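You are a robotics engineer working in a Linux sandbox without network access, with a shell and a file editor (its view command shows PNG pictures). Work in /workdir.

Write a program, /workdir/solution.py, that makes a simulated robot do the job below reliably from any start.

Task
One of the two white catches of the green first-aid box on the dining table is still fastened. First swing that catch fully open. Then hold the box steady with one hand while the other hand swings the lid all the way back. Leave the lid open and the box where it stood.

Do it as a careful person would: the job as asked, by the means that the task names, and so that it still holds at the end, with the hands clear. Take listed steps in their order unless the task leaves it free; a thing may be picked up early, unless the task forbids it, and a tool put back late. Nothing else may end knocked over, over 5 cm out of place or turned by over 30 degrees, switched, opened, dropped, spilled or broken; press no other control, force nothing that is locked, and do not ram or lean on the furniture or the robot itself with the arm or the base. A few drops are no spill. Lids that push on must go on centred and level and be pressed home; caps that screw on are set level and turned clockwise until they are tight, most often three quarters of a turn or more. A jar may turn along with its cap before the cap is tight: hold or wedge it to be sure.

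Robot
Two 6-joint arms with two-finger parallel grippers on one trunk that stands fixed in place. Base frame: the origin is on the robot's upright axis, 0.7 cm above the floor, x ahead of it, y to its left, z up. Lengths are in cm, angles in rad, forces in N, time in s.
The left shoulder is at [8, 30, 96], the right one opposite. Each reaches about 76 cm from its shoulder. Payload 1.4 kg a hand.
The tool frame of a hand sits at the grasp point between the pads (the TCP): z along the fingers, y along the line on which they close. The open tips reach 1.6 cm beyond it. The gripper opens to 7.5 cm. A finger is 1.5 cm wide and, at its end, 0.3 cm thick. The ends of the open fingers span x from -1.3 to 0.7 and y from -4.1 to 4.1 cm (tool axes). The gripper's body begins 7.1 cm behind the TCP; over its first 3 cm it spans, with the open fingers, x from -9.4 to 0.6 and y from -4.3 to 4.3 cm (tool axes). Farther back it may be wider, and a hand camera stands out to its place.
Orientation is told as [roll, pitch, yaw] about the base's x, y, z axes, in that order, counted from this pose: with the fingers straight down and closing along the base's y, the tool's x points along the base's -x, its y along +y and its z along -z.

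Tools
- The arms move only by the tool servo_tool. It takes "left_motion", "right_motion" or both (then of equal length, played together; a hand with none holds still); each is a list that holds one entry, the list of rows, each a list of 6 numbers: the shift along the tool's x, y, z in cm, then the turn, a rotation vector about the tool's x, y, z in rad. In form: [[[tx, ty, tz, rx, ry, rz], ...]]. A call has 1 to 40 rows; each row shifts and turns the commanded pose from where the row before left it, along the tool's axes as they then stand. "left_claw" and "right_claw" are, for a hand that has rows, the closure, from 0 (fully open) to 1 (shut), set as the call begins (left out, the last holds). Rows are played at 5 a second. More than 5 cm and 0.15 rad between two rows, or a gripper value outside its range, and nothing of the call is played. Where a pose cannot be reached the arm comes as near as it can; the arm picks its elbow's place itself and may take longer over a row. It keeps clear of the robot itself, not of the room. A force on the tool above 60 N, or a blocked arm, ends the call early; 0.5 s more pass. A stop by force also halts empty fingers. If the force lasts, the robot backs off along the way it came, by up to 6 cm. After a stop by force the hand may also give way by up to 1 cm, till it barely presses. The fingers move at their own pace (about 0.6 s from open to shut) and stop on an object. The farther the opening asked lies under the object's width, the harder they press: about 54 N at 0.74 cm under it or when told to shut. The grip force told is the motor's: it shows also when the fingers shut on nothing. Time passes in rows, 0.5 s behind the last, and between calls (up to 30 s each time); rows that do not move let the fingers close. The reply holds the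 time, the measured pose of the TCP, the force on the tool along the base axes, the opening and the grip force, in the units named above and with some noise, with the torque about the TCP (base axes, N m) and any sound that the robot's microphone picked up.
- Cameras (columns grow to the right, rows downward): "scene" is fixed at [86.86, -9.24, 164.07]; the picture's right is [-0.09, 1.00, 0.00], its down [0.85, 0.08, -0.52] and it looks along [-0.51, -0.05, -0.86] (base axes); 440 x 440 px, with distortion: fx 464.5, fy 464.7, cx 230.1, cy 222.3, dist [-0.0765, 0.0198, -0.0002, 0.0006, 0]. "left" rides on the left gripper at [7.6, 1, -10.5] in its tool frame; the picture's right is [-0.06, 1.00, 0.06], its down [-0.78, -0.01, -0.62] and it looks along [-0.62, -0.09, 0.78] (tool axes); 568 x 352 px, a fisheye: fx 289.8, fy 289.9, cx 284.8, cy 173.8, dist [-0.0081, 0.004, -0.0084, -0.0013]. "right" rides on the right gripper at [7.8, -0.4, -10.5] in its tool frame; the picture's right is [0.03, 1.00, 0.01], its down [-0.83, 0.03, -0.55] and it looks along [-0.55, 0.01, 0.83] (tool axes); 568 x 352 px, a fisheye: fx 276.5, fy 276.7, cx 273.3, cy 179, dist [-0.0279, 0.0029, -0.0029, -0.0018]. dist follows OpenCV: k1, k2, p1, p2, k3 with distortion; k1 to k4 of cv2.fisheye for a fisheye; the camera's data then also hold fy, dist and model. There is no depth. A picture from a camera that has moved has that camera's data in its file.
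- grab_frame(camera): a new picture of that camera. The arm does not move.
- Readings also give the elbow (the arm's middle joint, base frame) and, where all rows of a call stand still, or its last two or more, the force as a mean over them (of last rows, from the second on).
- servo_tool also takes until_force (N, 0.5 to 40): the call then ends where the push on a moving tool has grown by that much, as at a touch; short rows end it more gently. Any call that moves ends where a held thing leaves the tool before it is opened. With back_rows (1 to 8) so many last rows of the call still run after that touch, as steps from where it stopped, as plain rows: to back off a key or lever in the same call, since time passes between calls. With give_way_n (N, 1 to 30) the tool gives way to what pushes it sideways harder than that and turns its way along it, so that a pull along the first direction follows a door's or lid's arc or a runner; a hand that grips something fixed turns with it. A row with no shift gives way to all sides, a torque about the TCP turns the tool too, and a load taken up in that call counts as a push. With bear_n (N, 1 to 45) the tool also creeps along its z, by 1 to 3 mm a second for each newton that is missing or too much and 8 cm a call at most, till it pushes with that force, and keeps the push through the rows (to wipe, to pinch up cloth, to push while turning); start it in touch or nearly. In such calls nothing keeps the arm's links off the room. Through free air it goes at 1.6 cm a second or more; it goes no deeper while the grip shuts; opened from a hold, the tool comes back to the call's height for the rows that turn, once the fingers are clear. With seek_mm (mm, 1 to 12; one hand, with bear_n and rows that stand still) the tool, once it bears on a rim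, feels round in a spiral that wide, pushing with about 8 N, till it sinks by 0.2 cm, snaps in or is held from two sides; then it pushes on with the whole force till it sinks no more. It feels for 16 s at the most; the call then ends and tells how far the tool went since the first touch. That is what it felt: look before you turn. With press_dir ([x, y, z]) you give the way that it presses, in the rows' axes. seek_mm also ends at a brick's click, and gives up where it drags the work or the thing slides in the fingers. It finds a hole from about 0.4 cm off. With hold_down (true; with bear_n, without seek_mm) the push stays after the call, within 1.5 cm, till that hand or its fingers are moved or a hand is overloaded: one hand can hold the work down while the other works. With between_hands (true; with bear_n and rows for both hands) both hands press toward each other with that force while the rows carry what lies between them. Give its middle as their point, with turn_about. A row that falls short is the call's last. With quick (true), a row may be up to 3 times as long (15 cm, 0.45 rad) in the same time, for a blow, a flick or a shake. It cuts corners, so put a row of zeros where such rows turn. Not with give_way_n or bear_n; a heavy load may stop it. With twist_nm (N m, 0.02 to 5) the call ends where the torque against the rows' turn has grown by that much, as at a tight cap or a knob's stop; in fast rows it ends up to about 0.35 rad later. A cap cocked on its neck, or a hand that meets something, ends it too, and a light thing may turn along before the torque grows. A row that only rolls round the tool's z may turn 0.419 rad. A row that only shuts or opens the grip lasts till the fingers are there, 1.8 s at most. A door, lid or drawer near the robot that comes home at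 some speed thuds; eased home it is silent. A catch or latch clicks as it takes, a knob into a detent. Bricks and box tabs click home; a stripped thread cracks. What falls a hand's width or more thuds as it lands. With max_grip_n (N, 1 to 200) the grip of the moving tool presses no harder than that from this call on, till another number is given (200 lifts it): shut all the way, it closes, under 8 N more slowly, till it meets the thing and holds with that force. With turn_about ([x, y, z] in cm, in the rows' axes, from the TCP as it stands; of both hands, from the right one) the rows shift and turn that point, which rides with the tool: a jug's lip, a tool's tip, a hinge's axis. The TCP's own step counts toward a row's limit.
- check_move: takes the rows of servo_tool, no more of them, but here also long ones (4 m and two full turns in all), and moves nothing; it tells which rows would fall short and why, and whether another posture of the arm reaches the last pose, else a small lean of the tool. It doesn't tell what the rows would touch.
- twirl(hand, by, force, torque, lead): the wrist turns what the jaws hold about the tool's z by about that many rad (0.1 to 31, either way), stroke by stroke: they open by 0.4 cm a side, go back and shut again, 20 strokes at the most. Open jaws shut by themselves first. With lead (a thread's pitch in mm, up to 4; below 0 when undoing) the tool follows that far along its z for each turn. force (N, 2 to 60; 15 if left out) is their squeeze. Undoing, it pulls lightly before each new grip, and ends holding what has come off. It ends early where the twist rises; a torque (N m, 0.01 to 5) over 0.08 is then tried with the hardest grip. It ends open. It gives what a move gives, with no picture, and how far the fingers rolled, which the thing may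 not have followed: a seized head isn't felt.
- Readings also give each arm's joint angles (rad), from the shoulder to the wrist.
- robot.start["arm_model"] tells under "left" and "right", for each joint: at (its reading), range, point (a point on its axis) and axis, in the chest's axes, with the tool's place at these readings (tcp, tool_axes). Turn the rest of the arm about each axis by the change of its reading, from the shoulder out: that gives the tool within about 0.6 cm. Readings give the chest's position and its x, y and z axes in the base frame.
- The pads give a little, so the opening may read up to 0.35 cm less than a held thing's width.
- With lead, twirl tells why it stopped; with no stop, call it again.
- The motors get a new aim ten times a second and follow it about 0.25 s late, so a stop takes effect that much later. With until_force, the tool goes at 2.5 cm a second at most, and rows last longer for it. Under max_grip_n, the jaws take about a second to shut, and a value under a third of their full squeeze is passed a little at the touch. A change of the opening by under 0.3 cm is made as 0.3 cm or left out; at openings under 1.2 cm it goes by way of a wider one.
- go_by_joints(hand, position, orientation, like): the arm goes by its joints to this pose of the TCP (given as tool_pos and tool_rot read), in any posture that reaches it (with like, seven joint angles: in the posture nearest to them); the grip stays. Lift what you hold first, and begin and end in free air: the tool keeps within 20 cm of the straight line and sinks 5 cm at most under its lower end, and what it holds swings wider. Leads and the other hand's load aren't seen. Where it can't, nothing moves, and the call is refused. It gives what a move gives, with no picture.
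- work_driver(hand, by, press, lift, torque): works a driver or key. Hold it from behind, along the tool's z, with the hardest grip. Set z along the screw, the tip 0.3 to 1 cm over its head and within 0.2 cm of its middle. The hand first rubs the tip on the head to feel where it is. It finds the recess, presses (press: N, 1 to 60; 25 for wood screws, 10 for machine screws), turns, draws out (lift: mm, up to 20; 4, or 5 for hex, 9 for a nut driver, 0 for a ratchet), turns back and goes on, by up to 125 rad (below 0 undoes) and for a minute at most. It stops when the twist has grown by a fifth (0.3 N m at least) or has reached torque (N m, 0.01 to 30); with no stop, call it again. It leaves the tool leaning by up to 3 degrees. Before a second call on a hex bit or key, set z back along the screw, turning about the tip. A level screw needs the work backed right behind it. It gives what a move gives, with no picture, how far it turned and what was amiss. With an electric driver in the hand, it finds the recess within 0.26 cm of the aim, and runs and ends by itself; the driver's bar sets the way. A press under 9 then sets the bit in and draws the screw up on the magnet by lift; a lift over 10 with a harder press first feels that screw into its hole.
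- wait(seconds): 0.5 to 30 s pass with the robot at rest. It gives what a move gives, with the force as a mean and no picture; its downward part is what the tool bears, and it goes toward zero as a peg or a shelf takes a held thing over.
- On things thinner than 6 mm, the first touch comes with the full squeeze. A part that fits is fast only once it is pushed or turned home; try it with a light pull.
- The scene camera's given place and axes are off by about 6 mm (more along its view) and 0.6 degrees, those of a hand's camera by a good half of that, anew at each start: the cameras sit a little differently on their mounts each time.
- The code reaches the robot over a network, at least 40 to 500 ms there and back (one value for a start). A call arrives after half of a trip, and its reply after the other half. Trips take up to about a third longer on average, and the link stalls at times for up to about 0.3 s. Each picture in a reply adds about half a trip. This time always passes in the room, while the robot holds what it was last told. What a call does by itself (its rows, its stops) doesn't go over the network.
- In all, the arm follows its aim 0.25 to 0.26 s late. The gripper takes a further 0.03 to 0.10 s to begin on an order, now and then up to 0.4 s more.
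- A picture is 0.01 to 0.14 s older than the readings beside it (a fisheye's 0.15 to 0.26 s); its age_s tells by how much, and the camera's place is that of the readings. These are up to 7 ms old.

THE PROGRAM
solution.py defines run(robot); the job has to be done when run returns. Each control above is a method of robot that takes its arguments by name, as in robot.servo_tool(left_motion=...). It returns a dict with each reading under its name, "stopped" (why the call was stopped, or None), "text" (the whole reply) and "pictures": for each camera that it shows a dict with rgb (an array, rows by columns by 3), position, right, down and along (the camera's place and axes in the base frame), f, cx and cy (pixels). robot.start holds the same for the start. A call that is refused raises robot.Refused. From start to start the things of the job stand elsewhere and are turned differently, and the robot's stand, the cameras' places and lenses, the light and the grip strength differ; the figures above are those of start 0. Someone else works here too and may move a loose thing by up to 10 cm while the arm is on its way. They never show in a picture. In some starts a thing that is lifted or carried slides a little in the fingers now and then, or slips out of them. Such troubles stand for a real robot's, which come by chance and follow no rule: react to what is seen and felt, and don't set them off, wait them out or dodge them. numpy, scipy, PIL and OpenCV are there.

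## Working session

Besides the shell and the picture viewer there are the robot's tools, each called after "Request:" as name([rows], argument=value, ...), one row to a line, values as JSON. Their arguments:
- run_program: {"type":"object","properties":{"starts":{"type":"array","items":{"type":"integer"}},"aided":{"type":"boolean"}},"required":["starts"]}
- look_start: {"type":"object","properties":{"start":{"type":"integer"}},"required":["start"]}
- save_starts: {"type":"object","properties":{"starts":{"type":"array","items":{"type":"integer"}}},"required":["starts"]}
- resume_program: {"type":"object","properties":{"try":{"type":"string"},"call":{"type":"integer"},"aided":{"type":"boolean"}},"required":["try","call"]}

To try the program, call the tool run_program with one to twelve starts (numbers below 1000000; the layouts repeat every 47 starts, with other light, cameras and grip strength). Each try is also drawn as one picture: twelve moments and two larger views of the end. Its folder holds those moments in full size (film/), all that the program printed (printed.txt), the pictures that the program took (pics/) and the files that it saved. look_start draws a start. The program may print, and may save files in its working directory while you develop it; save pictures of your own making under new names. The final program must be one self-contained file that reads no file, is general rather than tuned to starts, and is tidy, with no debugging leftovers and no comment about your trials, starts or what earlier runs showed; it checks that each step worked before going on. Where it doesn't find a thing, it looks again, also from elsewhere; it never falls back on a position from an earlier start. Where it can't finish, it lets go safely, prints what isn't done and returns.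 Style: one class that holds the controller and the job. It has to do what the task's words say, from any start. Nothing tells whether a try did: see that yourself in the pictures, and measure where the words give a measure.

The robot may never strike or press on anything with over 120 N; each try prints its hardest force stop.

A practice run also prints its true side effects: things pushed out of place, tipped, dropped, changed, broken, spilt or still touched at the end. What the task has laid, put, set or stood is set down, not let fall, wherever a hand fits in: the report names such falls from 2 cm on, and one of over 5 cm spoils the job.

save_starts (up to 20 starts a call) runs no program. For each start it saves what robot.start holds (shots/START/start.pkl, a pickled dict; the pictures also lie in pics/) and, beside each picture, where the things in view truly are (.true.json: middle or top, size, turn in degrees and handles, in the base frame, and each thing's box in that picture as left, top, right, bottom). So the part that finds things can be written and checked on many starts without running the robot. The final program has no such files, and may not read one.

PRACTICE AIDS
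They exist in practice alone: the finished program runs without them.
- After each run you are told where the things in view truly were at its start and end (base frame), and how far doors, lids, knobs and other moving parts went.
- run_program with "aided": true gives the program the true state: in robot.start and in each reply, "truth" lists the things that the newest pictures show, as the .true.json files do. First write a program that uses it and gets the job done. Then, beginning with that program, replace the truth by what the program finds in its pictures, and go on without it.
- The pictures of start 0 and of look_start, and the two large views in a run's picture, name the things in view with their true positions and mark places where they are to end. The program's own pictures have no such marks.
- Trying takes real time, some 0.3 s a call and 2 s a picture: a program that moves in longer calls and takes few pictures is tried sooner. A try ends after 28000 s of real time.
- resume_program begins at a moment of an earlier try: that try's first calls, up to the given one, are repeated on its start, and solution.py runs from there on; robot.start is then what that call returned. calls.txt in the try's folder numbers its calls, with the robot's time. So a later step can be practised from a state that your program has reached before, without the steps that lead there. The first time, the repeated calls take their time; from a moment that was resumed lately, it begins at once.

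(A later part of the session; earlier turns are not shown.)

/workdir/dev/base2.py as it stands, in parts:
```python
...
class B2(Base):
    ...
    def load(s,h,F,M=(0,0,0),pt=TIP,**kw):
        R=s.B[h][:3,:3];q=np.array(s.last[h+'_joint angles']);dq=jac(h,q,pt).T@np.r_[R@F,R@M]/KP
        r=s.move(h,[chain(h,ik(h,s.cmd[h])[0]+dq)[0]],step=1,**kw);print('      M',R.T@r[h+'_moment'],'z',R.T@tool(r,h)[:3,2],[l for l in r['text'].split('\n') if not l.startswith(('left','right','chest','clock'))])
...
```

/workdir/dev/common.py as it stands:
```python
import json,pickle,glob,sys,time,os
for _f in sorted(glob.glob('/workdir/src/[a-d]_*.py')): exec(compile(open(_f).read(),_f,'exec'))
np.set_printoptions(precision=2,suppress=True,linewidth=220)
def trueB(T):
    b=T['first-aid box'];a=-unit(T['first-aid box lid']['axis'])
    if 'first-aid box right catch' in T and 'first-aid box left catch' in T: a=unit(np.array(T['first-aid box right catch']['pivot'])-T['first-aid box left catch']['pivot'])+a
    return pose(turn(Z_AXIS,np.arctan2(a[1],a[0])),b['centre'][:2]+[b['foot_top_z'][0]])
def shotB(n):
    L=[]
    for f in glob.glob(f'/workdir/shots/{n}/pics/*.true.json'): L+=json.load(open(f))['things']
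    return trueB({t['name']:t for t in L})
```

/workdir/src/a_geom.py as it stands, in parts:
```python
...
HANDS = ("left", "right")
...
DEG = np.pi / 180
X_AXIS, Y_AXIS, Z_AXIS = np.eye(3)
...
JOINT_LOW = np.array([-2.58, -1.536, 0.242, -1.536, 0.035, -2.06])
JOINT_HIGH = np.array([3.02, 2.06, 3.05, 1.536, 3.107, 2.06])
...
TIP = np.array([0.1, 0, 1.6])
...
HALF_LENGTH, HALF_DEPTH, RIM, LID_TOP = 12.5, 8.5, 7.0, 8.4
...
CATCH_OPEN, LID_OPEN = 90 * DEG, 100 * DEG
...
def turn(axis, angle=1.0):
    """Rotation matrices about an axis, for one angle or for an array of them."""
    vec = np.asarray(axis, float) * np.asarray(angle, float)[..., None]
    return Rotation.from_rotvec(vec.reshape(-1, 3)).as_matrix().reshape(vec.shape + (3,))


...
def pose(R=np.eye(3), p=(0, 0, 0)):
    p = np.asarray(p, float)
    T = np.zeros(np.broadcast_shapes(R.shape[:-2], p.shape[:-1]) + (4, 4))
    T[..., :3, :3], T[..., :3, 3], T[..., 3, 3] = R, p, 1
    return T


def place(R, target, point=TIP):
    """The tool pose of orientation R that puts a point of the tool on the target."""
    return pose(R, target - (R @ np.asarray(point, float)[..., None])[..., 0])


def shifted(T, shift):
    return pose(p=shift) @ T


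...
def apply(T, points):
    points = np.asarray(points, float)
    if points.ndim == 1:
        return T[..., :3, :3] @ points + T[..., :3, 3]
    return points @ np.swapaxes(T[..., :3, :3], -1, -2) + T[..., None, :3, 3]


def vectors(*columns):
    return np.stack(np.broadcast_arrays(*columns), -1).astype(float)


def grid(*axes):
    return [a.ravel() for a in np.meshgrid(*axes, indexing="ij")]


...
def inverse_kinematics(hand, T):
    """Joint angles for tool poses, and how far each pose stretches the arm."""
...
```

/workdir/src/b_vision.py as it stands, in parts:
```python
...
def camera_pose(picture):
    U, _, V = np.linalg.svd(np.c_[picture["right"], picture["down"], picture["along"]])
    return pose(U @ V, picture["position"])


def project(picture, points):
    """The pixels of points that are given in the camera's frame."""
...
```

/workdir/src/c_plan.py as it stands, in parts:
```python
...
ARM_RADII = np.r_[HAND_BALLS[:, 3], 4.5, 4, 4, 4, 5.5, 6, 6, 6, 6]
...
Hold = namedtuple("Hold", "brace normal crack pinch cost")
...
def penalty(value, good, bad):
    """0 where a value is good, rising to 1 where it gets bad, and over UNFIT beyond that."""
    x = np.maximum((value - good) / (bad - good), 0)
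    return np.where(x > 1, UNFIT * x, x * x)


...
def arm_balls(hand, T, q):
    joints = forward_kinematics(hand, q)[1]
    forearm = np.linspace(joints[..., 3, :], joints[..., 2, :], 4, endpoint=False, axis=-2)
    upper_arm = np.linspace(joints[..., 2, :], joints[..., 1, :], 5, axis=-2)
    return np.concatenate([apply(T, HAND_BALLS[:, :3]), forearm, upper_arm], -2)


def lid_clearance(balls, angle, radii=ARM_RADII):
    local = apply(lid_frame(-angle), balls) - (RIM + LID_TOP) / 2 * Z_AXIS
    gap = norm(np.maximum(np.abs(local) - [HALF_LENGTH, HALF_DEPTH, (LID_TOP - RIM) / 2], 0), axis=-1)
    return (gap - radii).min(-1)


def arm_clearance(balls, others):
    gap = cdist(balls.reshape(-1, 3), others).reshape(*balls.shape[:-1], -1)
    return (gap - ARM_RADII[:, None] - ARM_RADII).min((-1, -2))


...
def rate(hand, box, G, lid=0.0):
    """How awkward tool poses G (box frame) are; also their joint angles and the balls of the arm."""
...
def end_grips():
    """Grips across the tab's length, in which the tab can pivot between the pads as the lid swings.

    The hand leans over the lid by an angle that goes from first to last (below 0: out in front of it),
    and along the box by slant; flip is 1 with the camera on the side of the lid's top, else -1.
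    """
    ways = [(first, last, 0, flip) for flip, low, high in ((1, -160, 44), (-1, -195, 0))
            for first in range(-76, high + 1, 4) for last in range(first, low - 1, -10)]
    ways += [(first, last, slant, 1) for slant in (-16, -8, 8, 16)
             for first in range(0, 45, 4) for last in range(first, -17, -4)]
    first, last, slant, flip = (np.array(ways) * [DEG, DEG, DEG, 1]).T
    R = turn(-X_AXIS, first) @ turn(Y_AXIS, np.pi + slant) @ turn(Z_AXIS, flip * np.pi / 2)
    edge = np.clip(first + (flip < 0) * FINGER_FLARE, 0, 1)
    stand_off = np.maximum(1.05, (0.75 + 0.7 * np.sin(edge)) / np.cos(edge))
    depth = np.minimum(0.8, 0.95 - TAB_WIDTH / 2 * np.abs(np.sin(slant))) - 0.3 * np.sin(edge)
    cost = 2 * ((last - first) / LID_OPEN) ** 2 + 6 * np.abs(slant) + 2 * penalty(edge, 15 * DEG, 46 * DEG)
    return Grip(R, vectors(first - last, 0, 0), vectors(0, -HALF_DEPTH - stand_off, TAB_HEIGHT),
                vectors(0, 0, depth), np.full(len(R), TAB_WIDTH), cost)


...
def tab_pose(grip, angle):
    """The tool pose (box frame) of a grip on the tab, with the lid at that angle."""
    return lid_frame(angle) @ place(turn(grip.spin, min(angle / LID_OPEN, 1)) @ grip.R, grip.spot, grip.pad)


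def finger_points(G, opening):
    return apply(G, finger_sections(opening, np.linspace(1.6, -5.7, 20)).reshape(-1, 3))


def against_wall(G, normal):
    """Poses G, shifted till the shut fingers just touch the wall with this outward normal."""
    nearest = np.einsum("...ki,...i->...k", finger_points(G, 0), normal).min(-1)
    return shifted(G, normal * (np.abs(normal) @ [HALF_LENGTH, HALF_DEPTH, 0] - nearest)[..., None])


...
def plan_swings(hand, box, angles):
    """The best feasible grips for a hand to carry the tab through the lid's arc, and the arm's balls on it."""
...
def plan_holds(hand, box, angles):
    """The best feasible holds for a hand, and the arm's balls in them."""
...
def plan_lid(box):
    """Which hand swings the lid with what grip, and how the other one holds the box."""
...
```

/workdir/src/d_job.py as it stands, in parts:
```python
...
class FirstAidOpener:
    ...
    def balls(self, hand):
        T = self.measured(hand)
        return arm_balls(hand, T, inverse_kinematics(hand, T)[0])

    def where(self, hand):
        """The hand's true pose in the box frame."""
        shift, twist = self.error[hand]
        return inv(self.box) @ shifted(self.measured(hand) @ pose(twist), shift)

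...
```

View /workdir/runs/020_start15/film.png

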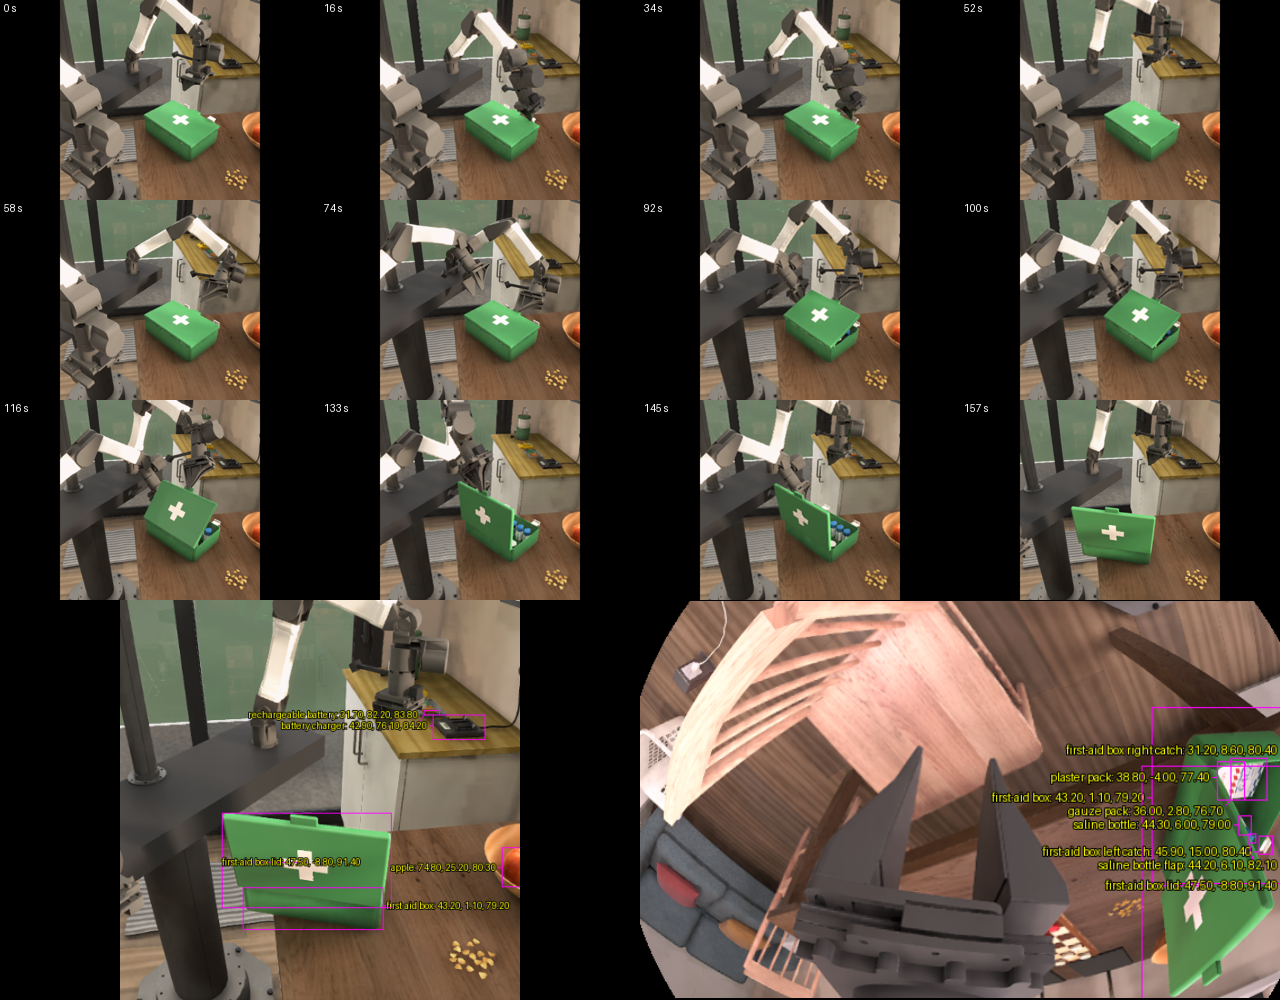

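```bash
cd /workdir && cat > dev/p5.py <<'EOF'
exec(open('/workdir/dev/common.py').read())
from collections import Counter
angles=np.linspace(0,LID_OPEN,11)
def viol(hand,box,G,lid):
    q,span=inverse_kinematics(hand,box@G);world=arm_balls(hand,box@G,q);balls=apply(inv(box),world)
    m=np.minimum(q-JOINT_LOW,JOINT_HIGH-q)
    return dict(span=span-50.7,**{'j%d'%i:(0.1-m[...,i])*20 for i in range(6)},trunk=15-(world[...,0]-ARM_RADII)[...,:15].min(-1),floor=8.3-(balls[...,2]-ARM_RADII)[...,10:].min(-1),lid=.3-lid_clearance(balls,lid))
for x,y,yaw in [(56,-1,87),(57,1,103),(58,-8,119),(58,7,83),(59,-12,-177),(60,-14,85),(55,-2,79),(58,13,-31)]:
    B=pose(turn(Z_AXIS,yaw*DEG),[x,y,75.5]);print(x,y,yaw)
    for h in HANDS:
        hs=list(plan_holds(h,B,angles));print('  ',h,'holds',Counter(tuple(o[0].normal[:2].astype(int).tolist()) for o in hs),'swings',len(plan_swings(h,B,angles)[1]))
        for fam in (end_grips,face_grips):
            g=fam();G=np.stack([tab_pose(g,a) for a in angles],1);V=viol(h,B,G,angles)
            tot=sum(np.maximum(v,0).max(1) for v in V.values())+(g.cost>250)*100;i=tot.argmin()
            print('      ',fam.__name__,'z',g.R[i,:,2],'spin',(g.spin[i]/DEG).round(),{k:(round(float(v[i].max()),1),int(v[i].argmax())) for k,v in V.items() if v[i].max()>0})
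EOF
python3 dev/p5.py
python3 - <<'EOF'
from PIL import Image
W=Image.new('RGB',(284*6,176*8))
for k,n in enumerate(range(0,24)):
    for j,c in enumerate(('left','right')):
        W.paste(Image.open(f'/workdir/shots/{n}/pics/000_{c}.png').resize((284,176)),((k%3*2+j)*284,k//3*176))
W.save('/tmp/hands.png')
EOF
```

```text
56 -1 87
   left holds Counter({(1, 0): 34, (0, 1): 1}) swings 0
       end_grips z [-0.28 -0.62 -0.74] spin [40.  0.  0.] {'span': (2.4, 0), 'j2': (2.0, 0), 'lid': (0.4, 0)}
       face_grips z [-0.91  0.   -0.42] spin [  9.  24. -39.] {'span': (11.2, 0), 'j2': (2.0, 0), 'lid': (0.0, 0)}
   right holds Counter({(-1, 0): 50, (0, 1): 1}) swings 0
       end_grips z [ 0.14 -0.69 -0.71] spin [44.  0.  0.] {'span': (0.8, 0), 'floor': (0.5, 0), 'lid': (0.9, 0)}
       face_grips z [ 0.91  0.   -0.42] spin [  9. -24.  39.] {'span': (8.1, 0), 'j2': (2.0, 0), 'lid': (0.0, 0)}
57 1 103
   left holds Counter({(1, 0): 69, (0, 1): 1}) swings 0
       end_grips z [-0.28 -0.67 -0.69] spin [44.  0.  0.] {'floor': (1.0, 0), 'lid': (1.4, 0)}
       face_grips z [-0.91  0.   -0.42] spin [  9.  24. -39.] {'span': (4.3, 0), 'j2': (2.0, 0), 'lid': (0.0, 0)}
   right holds Counter({(-1, 0): 10, (0, 1): 1}) swings 0
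       end_grips z [ 0.14 -0.64 -0.76] spin [40.  0.  0.] {'span': (4.6, 0), 'j2': (2.0, 0)}
       face_grips z [ 0.91  0.   -0.42] spin [  3. -10.  40.] {'span': (17.4, 0), 'j2': (2.0, 0), 'lid': (0.0, 0)}
58 -8 119
   left holds Counter({(1, 0): 80}) swings 0
       end_grips z [-0.28 -0.62 -0.74] spin [40.  0.  0.] {'span': (5.2, 0), 'j2': (2.0, 0), 'lid': (0.4, 0)}
       face_grips z [-0.91  0.   -0.42] spin [  9.  24. -39.] {'lid': (0.0, 0)}
   right holds Counter({(1, 0): 2, (0, 1): 2}) swings 0
       end_grips z [ 0.   -0.69 -0.72] spin [50.  0.  0.] {'span': (0.7, 0), 'floor': (0.3, 0), 'lid': (0.7, 0)}
       face_grips z [-0.71  0.   -0.71] spin [  5.  14. -40.] {'span': (18.8, 0), 'j2': (2.0, 0), 'j3': (1.8, 0)}
58 7 83
   left holds Counter({(1, 0): 14, (0, 1): 1}) swings 0
       end_grips z [-0.14 -0.69 -0.71] spin [44.  0.  0.] {'span': (0.5, 0), 'floor': (0.5, 0), 'lid': (0.9, 0)}
       face_grips z [-0.82  0.   -0.57] spin [  7.  19. -40.] {'span': (15.6, 0), 'j2': (2.0, 0)}
   right holds Counter({(-1, 0): 52, (0, 1): 1}) swings 0
       end_grips z [ 0.28 -0.62 -0.74] spin [36.  0.  0.] {'span': (6.1, 0), 'j2': (2.0, 0), 'lid': (0.4, 0)}
       face_grips z [ 0.91  0.   -0.42] spin [  9. -24.  39.] {'span': (9.1, 0), 'j2': (2.0, 0), 'lid': (0.0, 0)}
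59 -12 -177
   left holds Counter({(1, 0): 67}) swings 0
       end_grips z [ 0.    0.69 -0.72] spin [150.   0.   0.] {'span': (4.6, 10), 'j2': (2.0, 0), 'floor': (0.2, 0)}
       face_grips z [-0.69  0.58 -0.42] spin [19. 53. 37.] {'span': (1.6, 10), 'j2': (2.0, 10), 'lid': (0.3, 5)}
   right holds Counter({(1, 0): 80}) swings 161
       end_grips z [-0.28 -0.51 -0.82] spin [48.  0.  0.] {'j4': (0.6, 10)}
       face_grips z [-0.78  0.45 -0.42] spin [ 36.  42. -18.] {}
60 -14 85
   left holds Counter({(1, 0): 12, (0, 1): 1}) swings 0
       end_grips z [-0.28 -0.62 -0.74] spin [32.  0.  0.] {'span': (12.6, 0), 'j2': (2.0, 0), 'lid': (0.4, 0)}
       face_grips z [-0.91  0.   -0.42] spin [  9.  24. -39.] {'span': (18.4, 0), 'j2': (2.0, 0), 'lid': (0.0, 0)}
   right holds Counter({(-1, 0): 27, (0, 1): 1}) swings 0
       end_grips z [ 0.28 -0.62 -0.74] spin [40.  0.  0.] {'span': (0.6, 0), 'lid': (0.4, 0)}
       face_grips z [ 0.91  0.   -0.42] spin [  3. -10.  40.] {'span': (12.8, 0), 'j2': (2.0, 0), 'lid': (0.0, 0)}
55 -2 79
   left holds Counter({(1, 0): 20, (0, 1): 1}) swings 0
       end_grips z [-0.28 -0.62 -0.74] spin [40.  0.  0.] {'span': (2.7, 0), 'j2': (2.0, 0), 'lid': (0.4, 0)}
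       face_grips z [-0.91  0.   -0.42] spin [  3.  10. -40.] {'span': (14.4, 0), 'j2': (2.0, 0), 'lid': (0.0, 0)}
   right holds Counter({(-1, 0): 70, (0, 1): 1}) swings 0
       end_grips z [ 0.28 -0.57 -0.78] spin [36.  0.  0.] {'span': (0.2, 0)}
       face_grips z [ 0.91  0.   -0.42] spin [  9. -24.  39.] {'span': (3.2, 0), 'j2': (2.0, 0), 'lid': (0.0, 0)}
58 13 -31
   left holds Counter({(-1, 0): 80}) swings 244
       end_grips z [ 0.    0.47 -0.88] spin [130.   0.   0.] {'span': (4.7, 5), 'j2': (2.0, 0), 'j3': (6.4, 5)}
       face_grips z [ 0.31  0.85 -0.42] spin [ 48. -28. -18.] {}
   right holds Counter({(-1, 0): 3}) swings 0
       end_grips z [ 0.    0.41 -0.91] spin [170.   0.   0.] {'span': (2.9, 10), 'j2': (2.0, 0)}
       face_grips z [ 0.69  0.58 -0.42] spin [ 19. -53. -37.] {'span': (9.6, 10), 'j2': (2.0, 7), 'lid': (0.3, 5)}
```

View /tmp/hands.png

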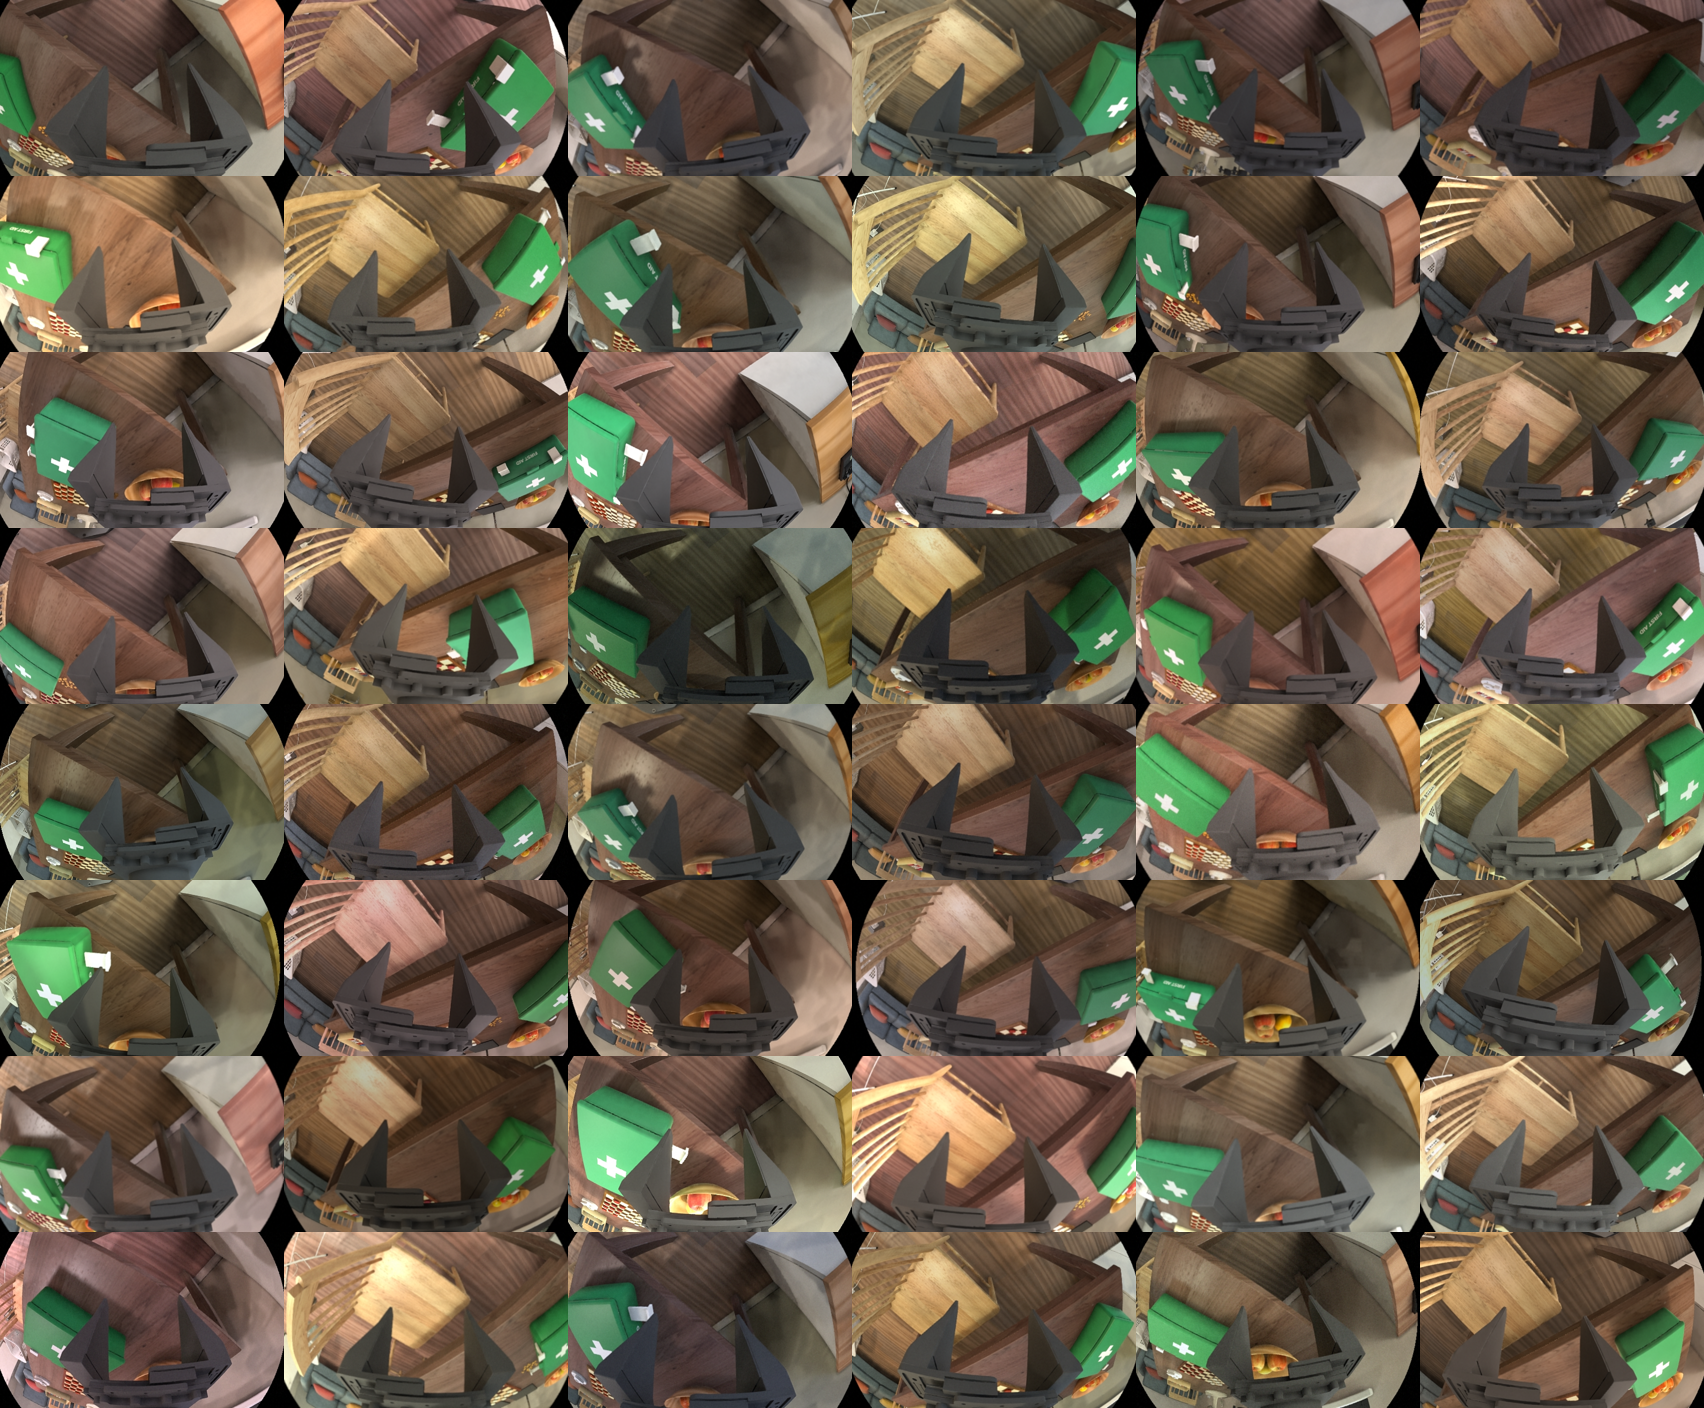

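```bash
cd /workdir && python3 - <<'EOF'
from PIL import Image
W=Image.new('RGB',(568*2+440,440+352))
W.paste(Image.open('shots/21/pics/000_right.png'),(0,0));W.paste(Image.open('shots/21/pics/000_scene.png'),(568*2,0))
W.paste(Image.open('shots/9/pics/000_right.png'),(568,0))
W.paste(Image.open('shots/15/pics/000_right.png'),(0,440))
W.paste(Image.open('runs/020_start15/film.png').crop((640,600,1280,1000)).resize((568,352)),(568,440))
W.save('/tmp/ch.png')
EOF
cat shots/15/pics/000_right.json; cat shots/21/pics/000_right.json
```

```text
{"position": [31.48, -30.6, 99.33], "right": [-0.1865, 0.9824, -0.0072], "down": [0.7294, 0.1434, 0.6689], "along": [0.6581, 0.1195, -0.7434], "f": 278.6, "cx": 294.1, "cy": 184.9, "fy": 278.7, "dist": [-0.021, 0.0221, -0.0052, -0.0003], "model": "fisheye", "age_s": 0.219}{"position": [31.3, -30.6, 99.28], "right": [-0.027, 0.9988, -0.0409], "down": [0.8195, 0.0456, 0.5713], "along": [0.5724, -0.0182, -0.8198], "f": 294.6, "cx": 281.4, "cy": 168.4, "fy": 294.8, "dist": [-0.0338, -0.004, -0.0068, -0.0013], "model": "fisheye", "age_s": 0.224}
```

View /tmp/ch.png

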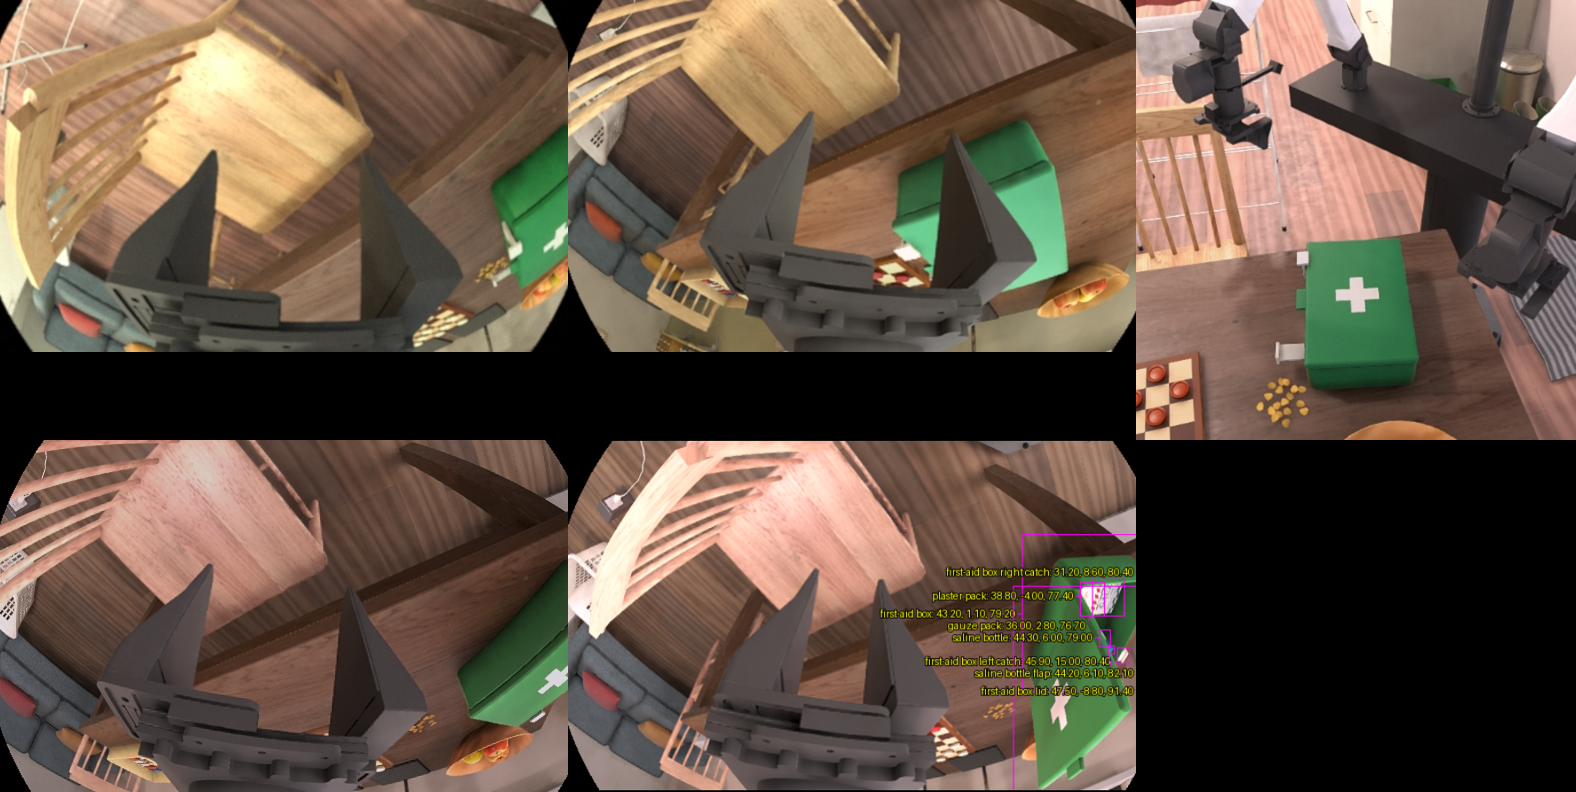

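```bash
cd /workdir && cat > /tmp/t.py <<'EOF'
exec(open('/workdir/dev/common.py').read())
from scipy.optimize import least_squares
s=pickle.load(open('shots/21/start.pkl','rb'))['pictures']
def tri(obs):
    f=lambda p: np.concatenate([project(s[c],apply(inv(camera_pose(s[c])),p))-px for c,px in obs])
    r=least_squares(f,[30,-50,80]);return r.x,r.fun
print(tri([('right',(24,95)),('scene',(79,105))]))
for z in (85,88,90,92):
  for px in ((24,95),(38,287)):
    f=lambda p: project(s['right'],apply(inv(camera_pose(s['right'])),[*p,z]))-px
    print(z,least_squares(f,[30,-50]).x,end=' ')
  print()
EOF
python3 /tmp/t.py; python3 - <<'EOF'
from PIL import Image
W=Image.new('RGB',(220*8,220*5))
for n in range(40):
    W.paste(Image.open(f'/workdir/shots/{n}/pics/000_scene.png').resize((220,220)),(n%8*220,n//8*220))
W.save('/tmp/sc.png')
EOF
```

```text
(array([ 35.22, -48.84,  86.33]), array([-1.54,  0.4 ,  2.19,  3.77]))
85 [ 35.62 -50.46] 85 [ 70.03 -74.51] 
88 [ 34.71 -46.29] 88 [ 61.89 -65.28] 
90 [ 34.11 -43.51] 90 [ 56.47 -59.13] 
92 [ 33.5  -40.73] 92 [ 51.04 -52.98] 
```

View /tmp/sc.png

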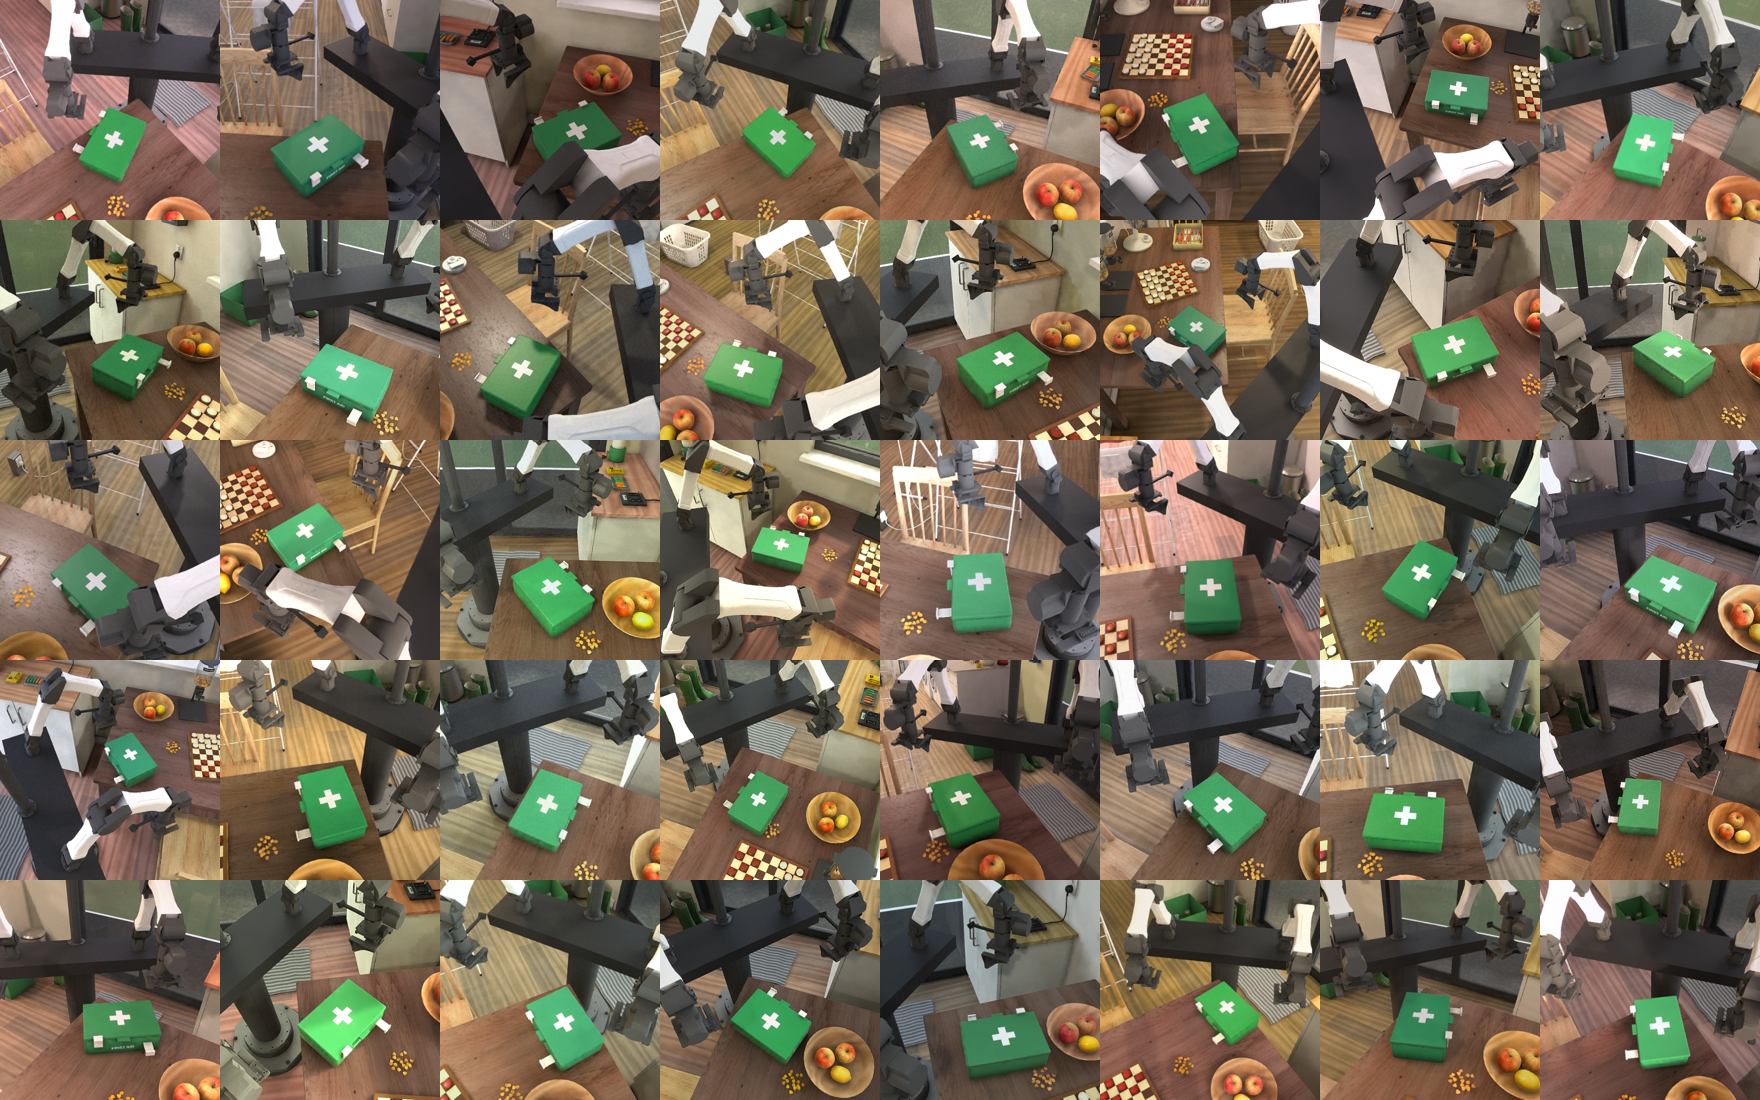

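```bash
cd /workdir && cat > dev/p6.py <<'EOF'
exec(open('/workdir/dev/common.py').read())
import inspect
src=open('/workdir/src/c_plan.py').read().replace('(-16, -8, 8, 16)','(-32,-24,-16, -8, 8, 16,24,32)')
exec(src)
def rim_holds():
    end, v, tilt, lean, roll = grid([-1, 1], np.arange(-6, 7, 3), np.arange(25, 76, 10) * DEG, np.arange(-60, 61, 15) * DEG, np.arange(0,360,30)*DEG)
    R = turn(Y_AXIS, end * tilt) @ turn(X_AXIS, np.pi + lean) @ turn(Z_AXIS, roll)
    pinch = place(R, vectors(end * (HALF_LENGTH - 0.8), v, RIM - 0.2))
    points = finger_points(pinch, 0)
    elevation = np.arctan2(points[..., 2] + 0.8 - RIM, HALF_DEPTH - points[..., 1])
    crack = np.where(np.abs(points[..., 0]) < HALF_LENGTH, elevation, 0).max(1)
    cost = 3 * penalty(crack, 8 * DEG, 52 * DEG) + (lean / (60 * DEG)) ** 2
    normal = vectors(end, 0, 0)
    return Hold(against_wall(shifted(pinch,-1.2*Z_AXIS), normal), normal, crack, pinch, cost)
eh,bh=end_holds,back_holds
_ch=cheapest
def cheapest(c,m): return _ch(c,600 if m==80 else m)
L=[(57,-12,45),(59,1,52),(57,-4,43),(47,10,167),(51,11,151),(54,3,41),(45,12,151),(52,0,53),(46,4,-171),(46,-1,-4),(54,-14,57),(58,-7,131),(51,6,137),(50,14,130),(45,-12,0),
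(56,-1,87),(57,1,103),(58,-8,119),(58,7,83),(59,-12,-177),(60,-14,85),(55,-2,79),(58,13,-31),(59,10,103),(60,5,110)]
def one(a):
    global back_holds
    x,y,yaw=a;B=pose(turn(Z_AXIS,yaw*DEG),[x,y,75.5]);o=str(a)
    for back_holds in (bh,rim_holds):
        r=plan_lid(B)
        if not r: o+=' | NONE';continue
        sw,g,ho,h=r
        hb=rate(ho,B,h.pinch)[2];gap=min(arm_clearance(rate(sw,B,tab_pose(g,a))[2],hb) for a in np.linspace(0,LID_OPEN,21))
        o+=' | %s %s z%s %.1f hold %s z%s x%s crack %d %.1f gap %.1f'%(sw[0],'END' if g.width>3.9 else 'FACE',g.R[:,2].round(1),g.cost,apply(h.pinch,TIP)[:2].round().astype(int),h.pinch[:3,2].round(1),h.pinch[:3,0].round(1),h.crack/DEG,h.cost,gap)
    return ' '.join(o.split())
from multiprocessing import Pool
with Pool(2) as P:
    for l in P.imap(one,L): print(l)
EOF
time OMP_NUM_THREADS=1 python3 dev/p6.py
```

```text
(57, -12, 45) | r FACE z[ 0.9 0.2 -0.4] 3.2 hold [-10 10] z[ 0.5 -0.6 -0.6] x[0.8 0.6 0. ] crack 100 17.8 gap 8.1 | r FACE z[ 0.9 0.2 -0.4] 2.2 hold [-12 3] z[ 0.4 -0.7 -0.6] x[0.9 0.4 0.2] crack 41 3.8 gap 4.6
(59, 1, 52) | r FACE z[ 0.9 0. -0.5] 3.6 hold [10 10] z[-0.5 -0.6 -0.6] x[-0.8 0.6 0. ] crack 100 20.2 gap 15.6 | r FACE z[ 0.9 0. -0.5] 4.2 hold [-12 3] z[ 0.5 -0.7 -0.5] x[ 0.8 0.6 -0.1] crack 41 3.1 gap 3.5
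(57, -4, 43) | r FACE z[ 0.9 0.3 -0.4] 2.8 hold [-10 10] z[ 0.5 -0.6 -0.6] x[0.8 0.6 0. ] crack 100 17.8 gap 8.2 | r FACE z[ 0.9 0.3 -0.4] 2.8 hold [-12 3] z[ 0.4 -0.7 -0.6] x[0.9 0.4 0.2] crack 41 3.2 gap 6.5
(47, 10, 167) | l FACE z[-0.3 0.9 -0.4] 1.6 hold [12 0] z[-0.6 -0.2 -0.8] x[-0.1 1. -0.1] crack 30 3.7 gap 3.6 | l FACE z[-0.3 0.9 -0.4] 1.6 hold [12 3] z[-0.7 -0. -0.7] x[-0. 1. 0.] crack 23 2.6 gap 3.7
(51, 11, 151) | l FACE z[-0.7 0.6 -0.4] 2.5 hold [12 0] z[-0.6 -0.5 -0.6] x[-0.4 0.9 -0.4] crack 33 5.9 gap 3.9 | l FACE z[-0.7 0.6 -0.4] 2.5 hold [12 0] z[-0.5 -0.7 -0.5] x[-0.8 0.6 -0.1] crack 24 2.1 gap 7.1
(54, 3, 41) | l END z[ 0.1 -0.6 -0.8] 8.3 hold [-12 -6] z[ 0.7 -0. -0.7] x[0. 1. 0.] crack 12 0.9 gap 7.5 | r FACE z[ 0.9 0.3 -0.4] 2.8 hold [-12 3] z[ 0.4 -0.7 -0.6] x[0.9 0.4 0.2] crack 41 3.2 gap 6.5
(45, 12, 151) | l FACE z[-0.6 0.7 -0.4] 1.3 hold [-10 10] z[ 0.5 -0.6 -0.6] x[0.8 0.6 0. ] crack 100 20.9 gap 13.4 | NONE
(52, 0, 53) | r FACE z[ 0.9 0.2 -0.4] 1.7 hold [10 10] z[-0.5 -0.6 -0.6] x[-0.8 0.6 0. ] crack 100 17.8 gap 14.3 | r FACE z[ 0.9 0.2 -0.4] 1.7 hold [12 0] z[-0.5 -0.7 -0.5] x[-0.8 0.6 -0.1] crack 24 2.4 gap 12.1
(46, 4, -171) | l END z[ 0. 0.6 -0.8] 3.3 hold [12 2] z[-0.6 -0.5 -0.6] x[-0.4 0.9 -0.4] crack 45 9.1 gap 14.3 | l END z[ 0. 0.6 -0.8] 3.3 hold [12 0] z[-0.5 -0.7 -0.5] x[-0.8 0.6 -0.1] crack 24 2.4 gap 14.7
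(46, -1, -4) | r FACE z[ 0.6 0.7 -0.4] 2.5 hold [-10 10] z[ 0.5 -0.6 -0.6] x[0.8 0.6 0. ] crack 100 18.8 gap 7.1 | l END z[ 0.3 -0.5 -0.8] 3.0 hold [-12 -6] z[ 0.3 0.7 -0.6] x[ 0.7 -0.6 -0.3] crack 20 2.4 gap 4.4
(54, -14, 57) | r END z[ 0.3 -0.5 -0.8] 2.8 hold [10 10] z[-0.5 -0.6 -0.6] x[-0.8 0.6 0. ] crack 100 17.8 gap 9.3 | r END z[ 0.3 -0.5 -0.8] 2.8 hold [12 3] z[-0.5 -0.7 -0.5] x[-0.8 0.6 -0.1] crack 41 3.2 gap 12.0
(58, -7, 131) | l FACE z[-0.9 0.2 -0.4] 3.4 hold [10 10] z[-0.5 -0.6 -0.6] x[-0.8 0.6 0. ] crack 100 17.8 gap 5.0 | l FACE z[-0.9 0.2 -0.4] 3.4 hold [12 3] z[-0.5 -0.7 -0.5] x[-0.8 0.6 -0.1] crack 41 3.1 gap 3.8
(51, 6, 137) | l FACE z[-0.8 0.5 -0.4] 1.4 hold [-10 10] z[ 0.5 -0.6 -0.6] x[0.8 0.6 0. ] crack 100 18.0 gap 13.6 | l FACE z[-0.8 0.5 -0.4] 2.2 hold [12 0] z[-0.5 -0.7 -0.5] x[-0.8 0.6 -0.1] crack 24 2.0 gap 5.4
(50, 14, 130) | l FACE z[-0.9 0.3 -0.4] 1.6 hold [-10 10] z[ 0.5 -0.6 -0.6] x[0.8 0.6 0. ] crack 100 17.8 gap 17.2 | l FACE z[-0.9 0.3 -0.4] 1.6 hold [-12 3] z[ 0.5 -0.7 -0.5] x[ 0.8 0.6 -0.1] crack 41 3.2 gap 17.6
(45, -12, 0) | r FACE z[ 0.7 0.6 -0.4] 1.4 hold [-10 10] z[ 0.5 -0.6 -0.6] x[0.8 0.6 0. ] crack 100 18.3 gap 6.7 | NONE
(56, -1, 87) | NONE | NONE
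(57, 1, 103) | NONE | NONE
(58, -8, 119) | NONE | NONE
(58, 7, 83) | NONE | NONE
(59, -12, -177) | r END z[-0.5 -0.3 -0.8] 4.9 hold [12 -6] z[-0.8 0.2 -0.6] x[-0.1 -1. -0.1] crack 8 2.2 gap 5.9 | r END z[-0.5 -0.2 -0.8] 4.9 hold [12 -6] z[-0.8 0.3 -0.6] x[-0.2 -1. -0.1] crack 6 0.3 gap 5.4
(60, -14, 85) | NONE | NONE
(55, -2, 79) | r END z[ 0.5 -0.4 -0.7] 9.4 hold [12 0] z[-0.7 -0.3 -0.6] x[-0.3 0.9 -0.2] crack 20 3.4 gap 14.4 | r END z[ 0.5 -0.4 -0.7] 9.4 hold [12 3] z[-0.7 -0.3 -0.7] x[-0.5 0.8 0.2] crack 27 1.2 gap 14.9
(58, 13, -31) | NONE | NONE
(59, 10, 103) | NONE | NONE
(60, 5, 110) | NONE | NONE
real	0m21.670s
user	0m33.196s
sys	0m5.965s
```

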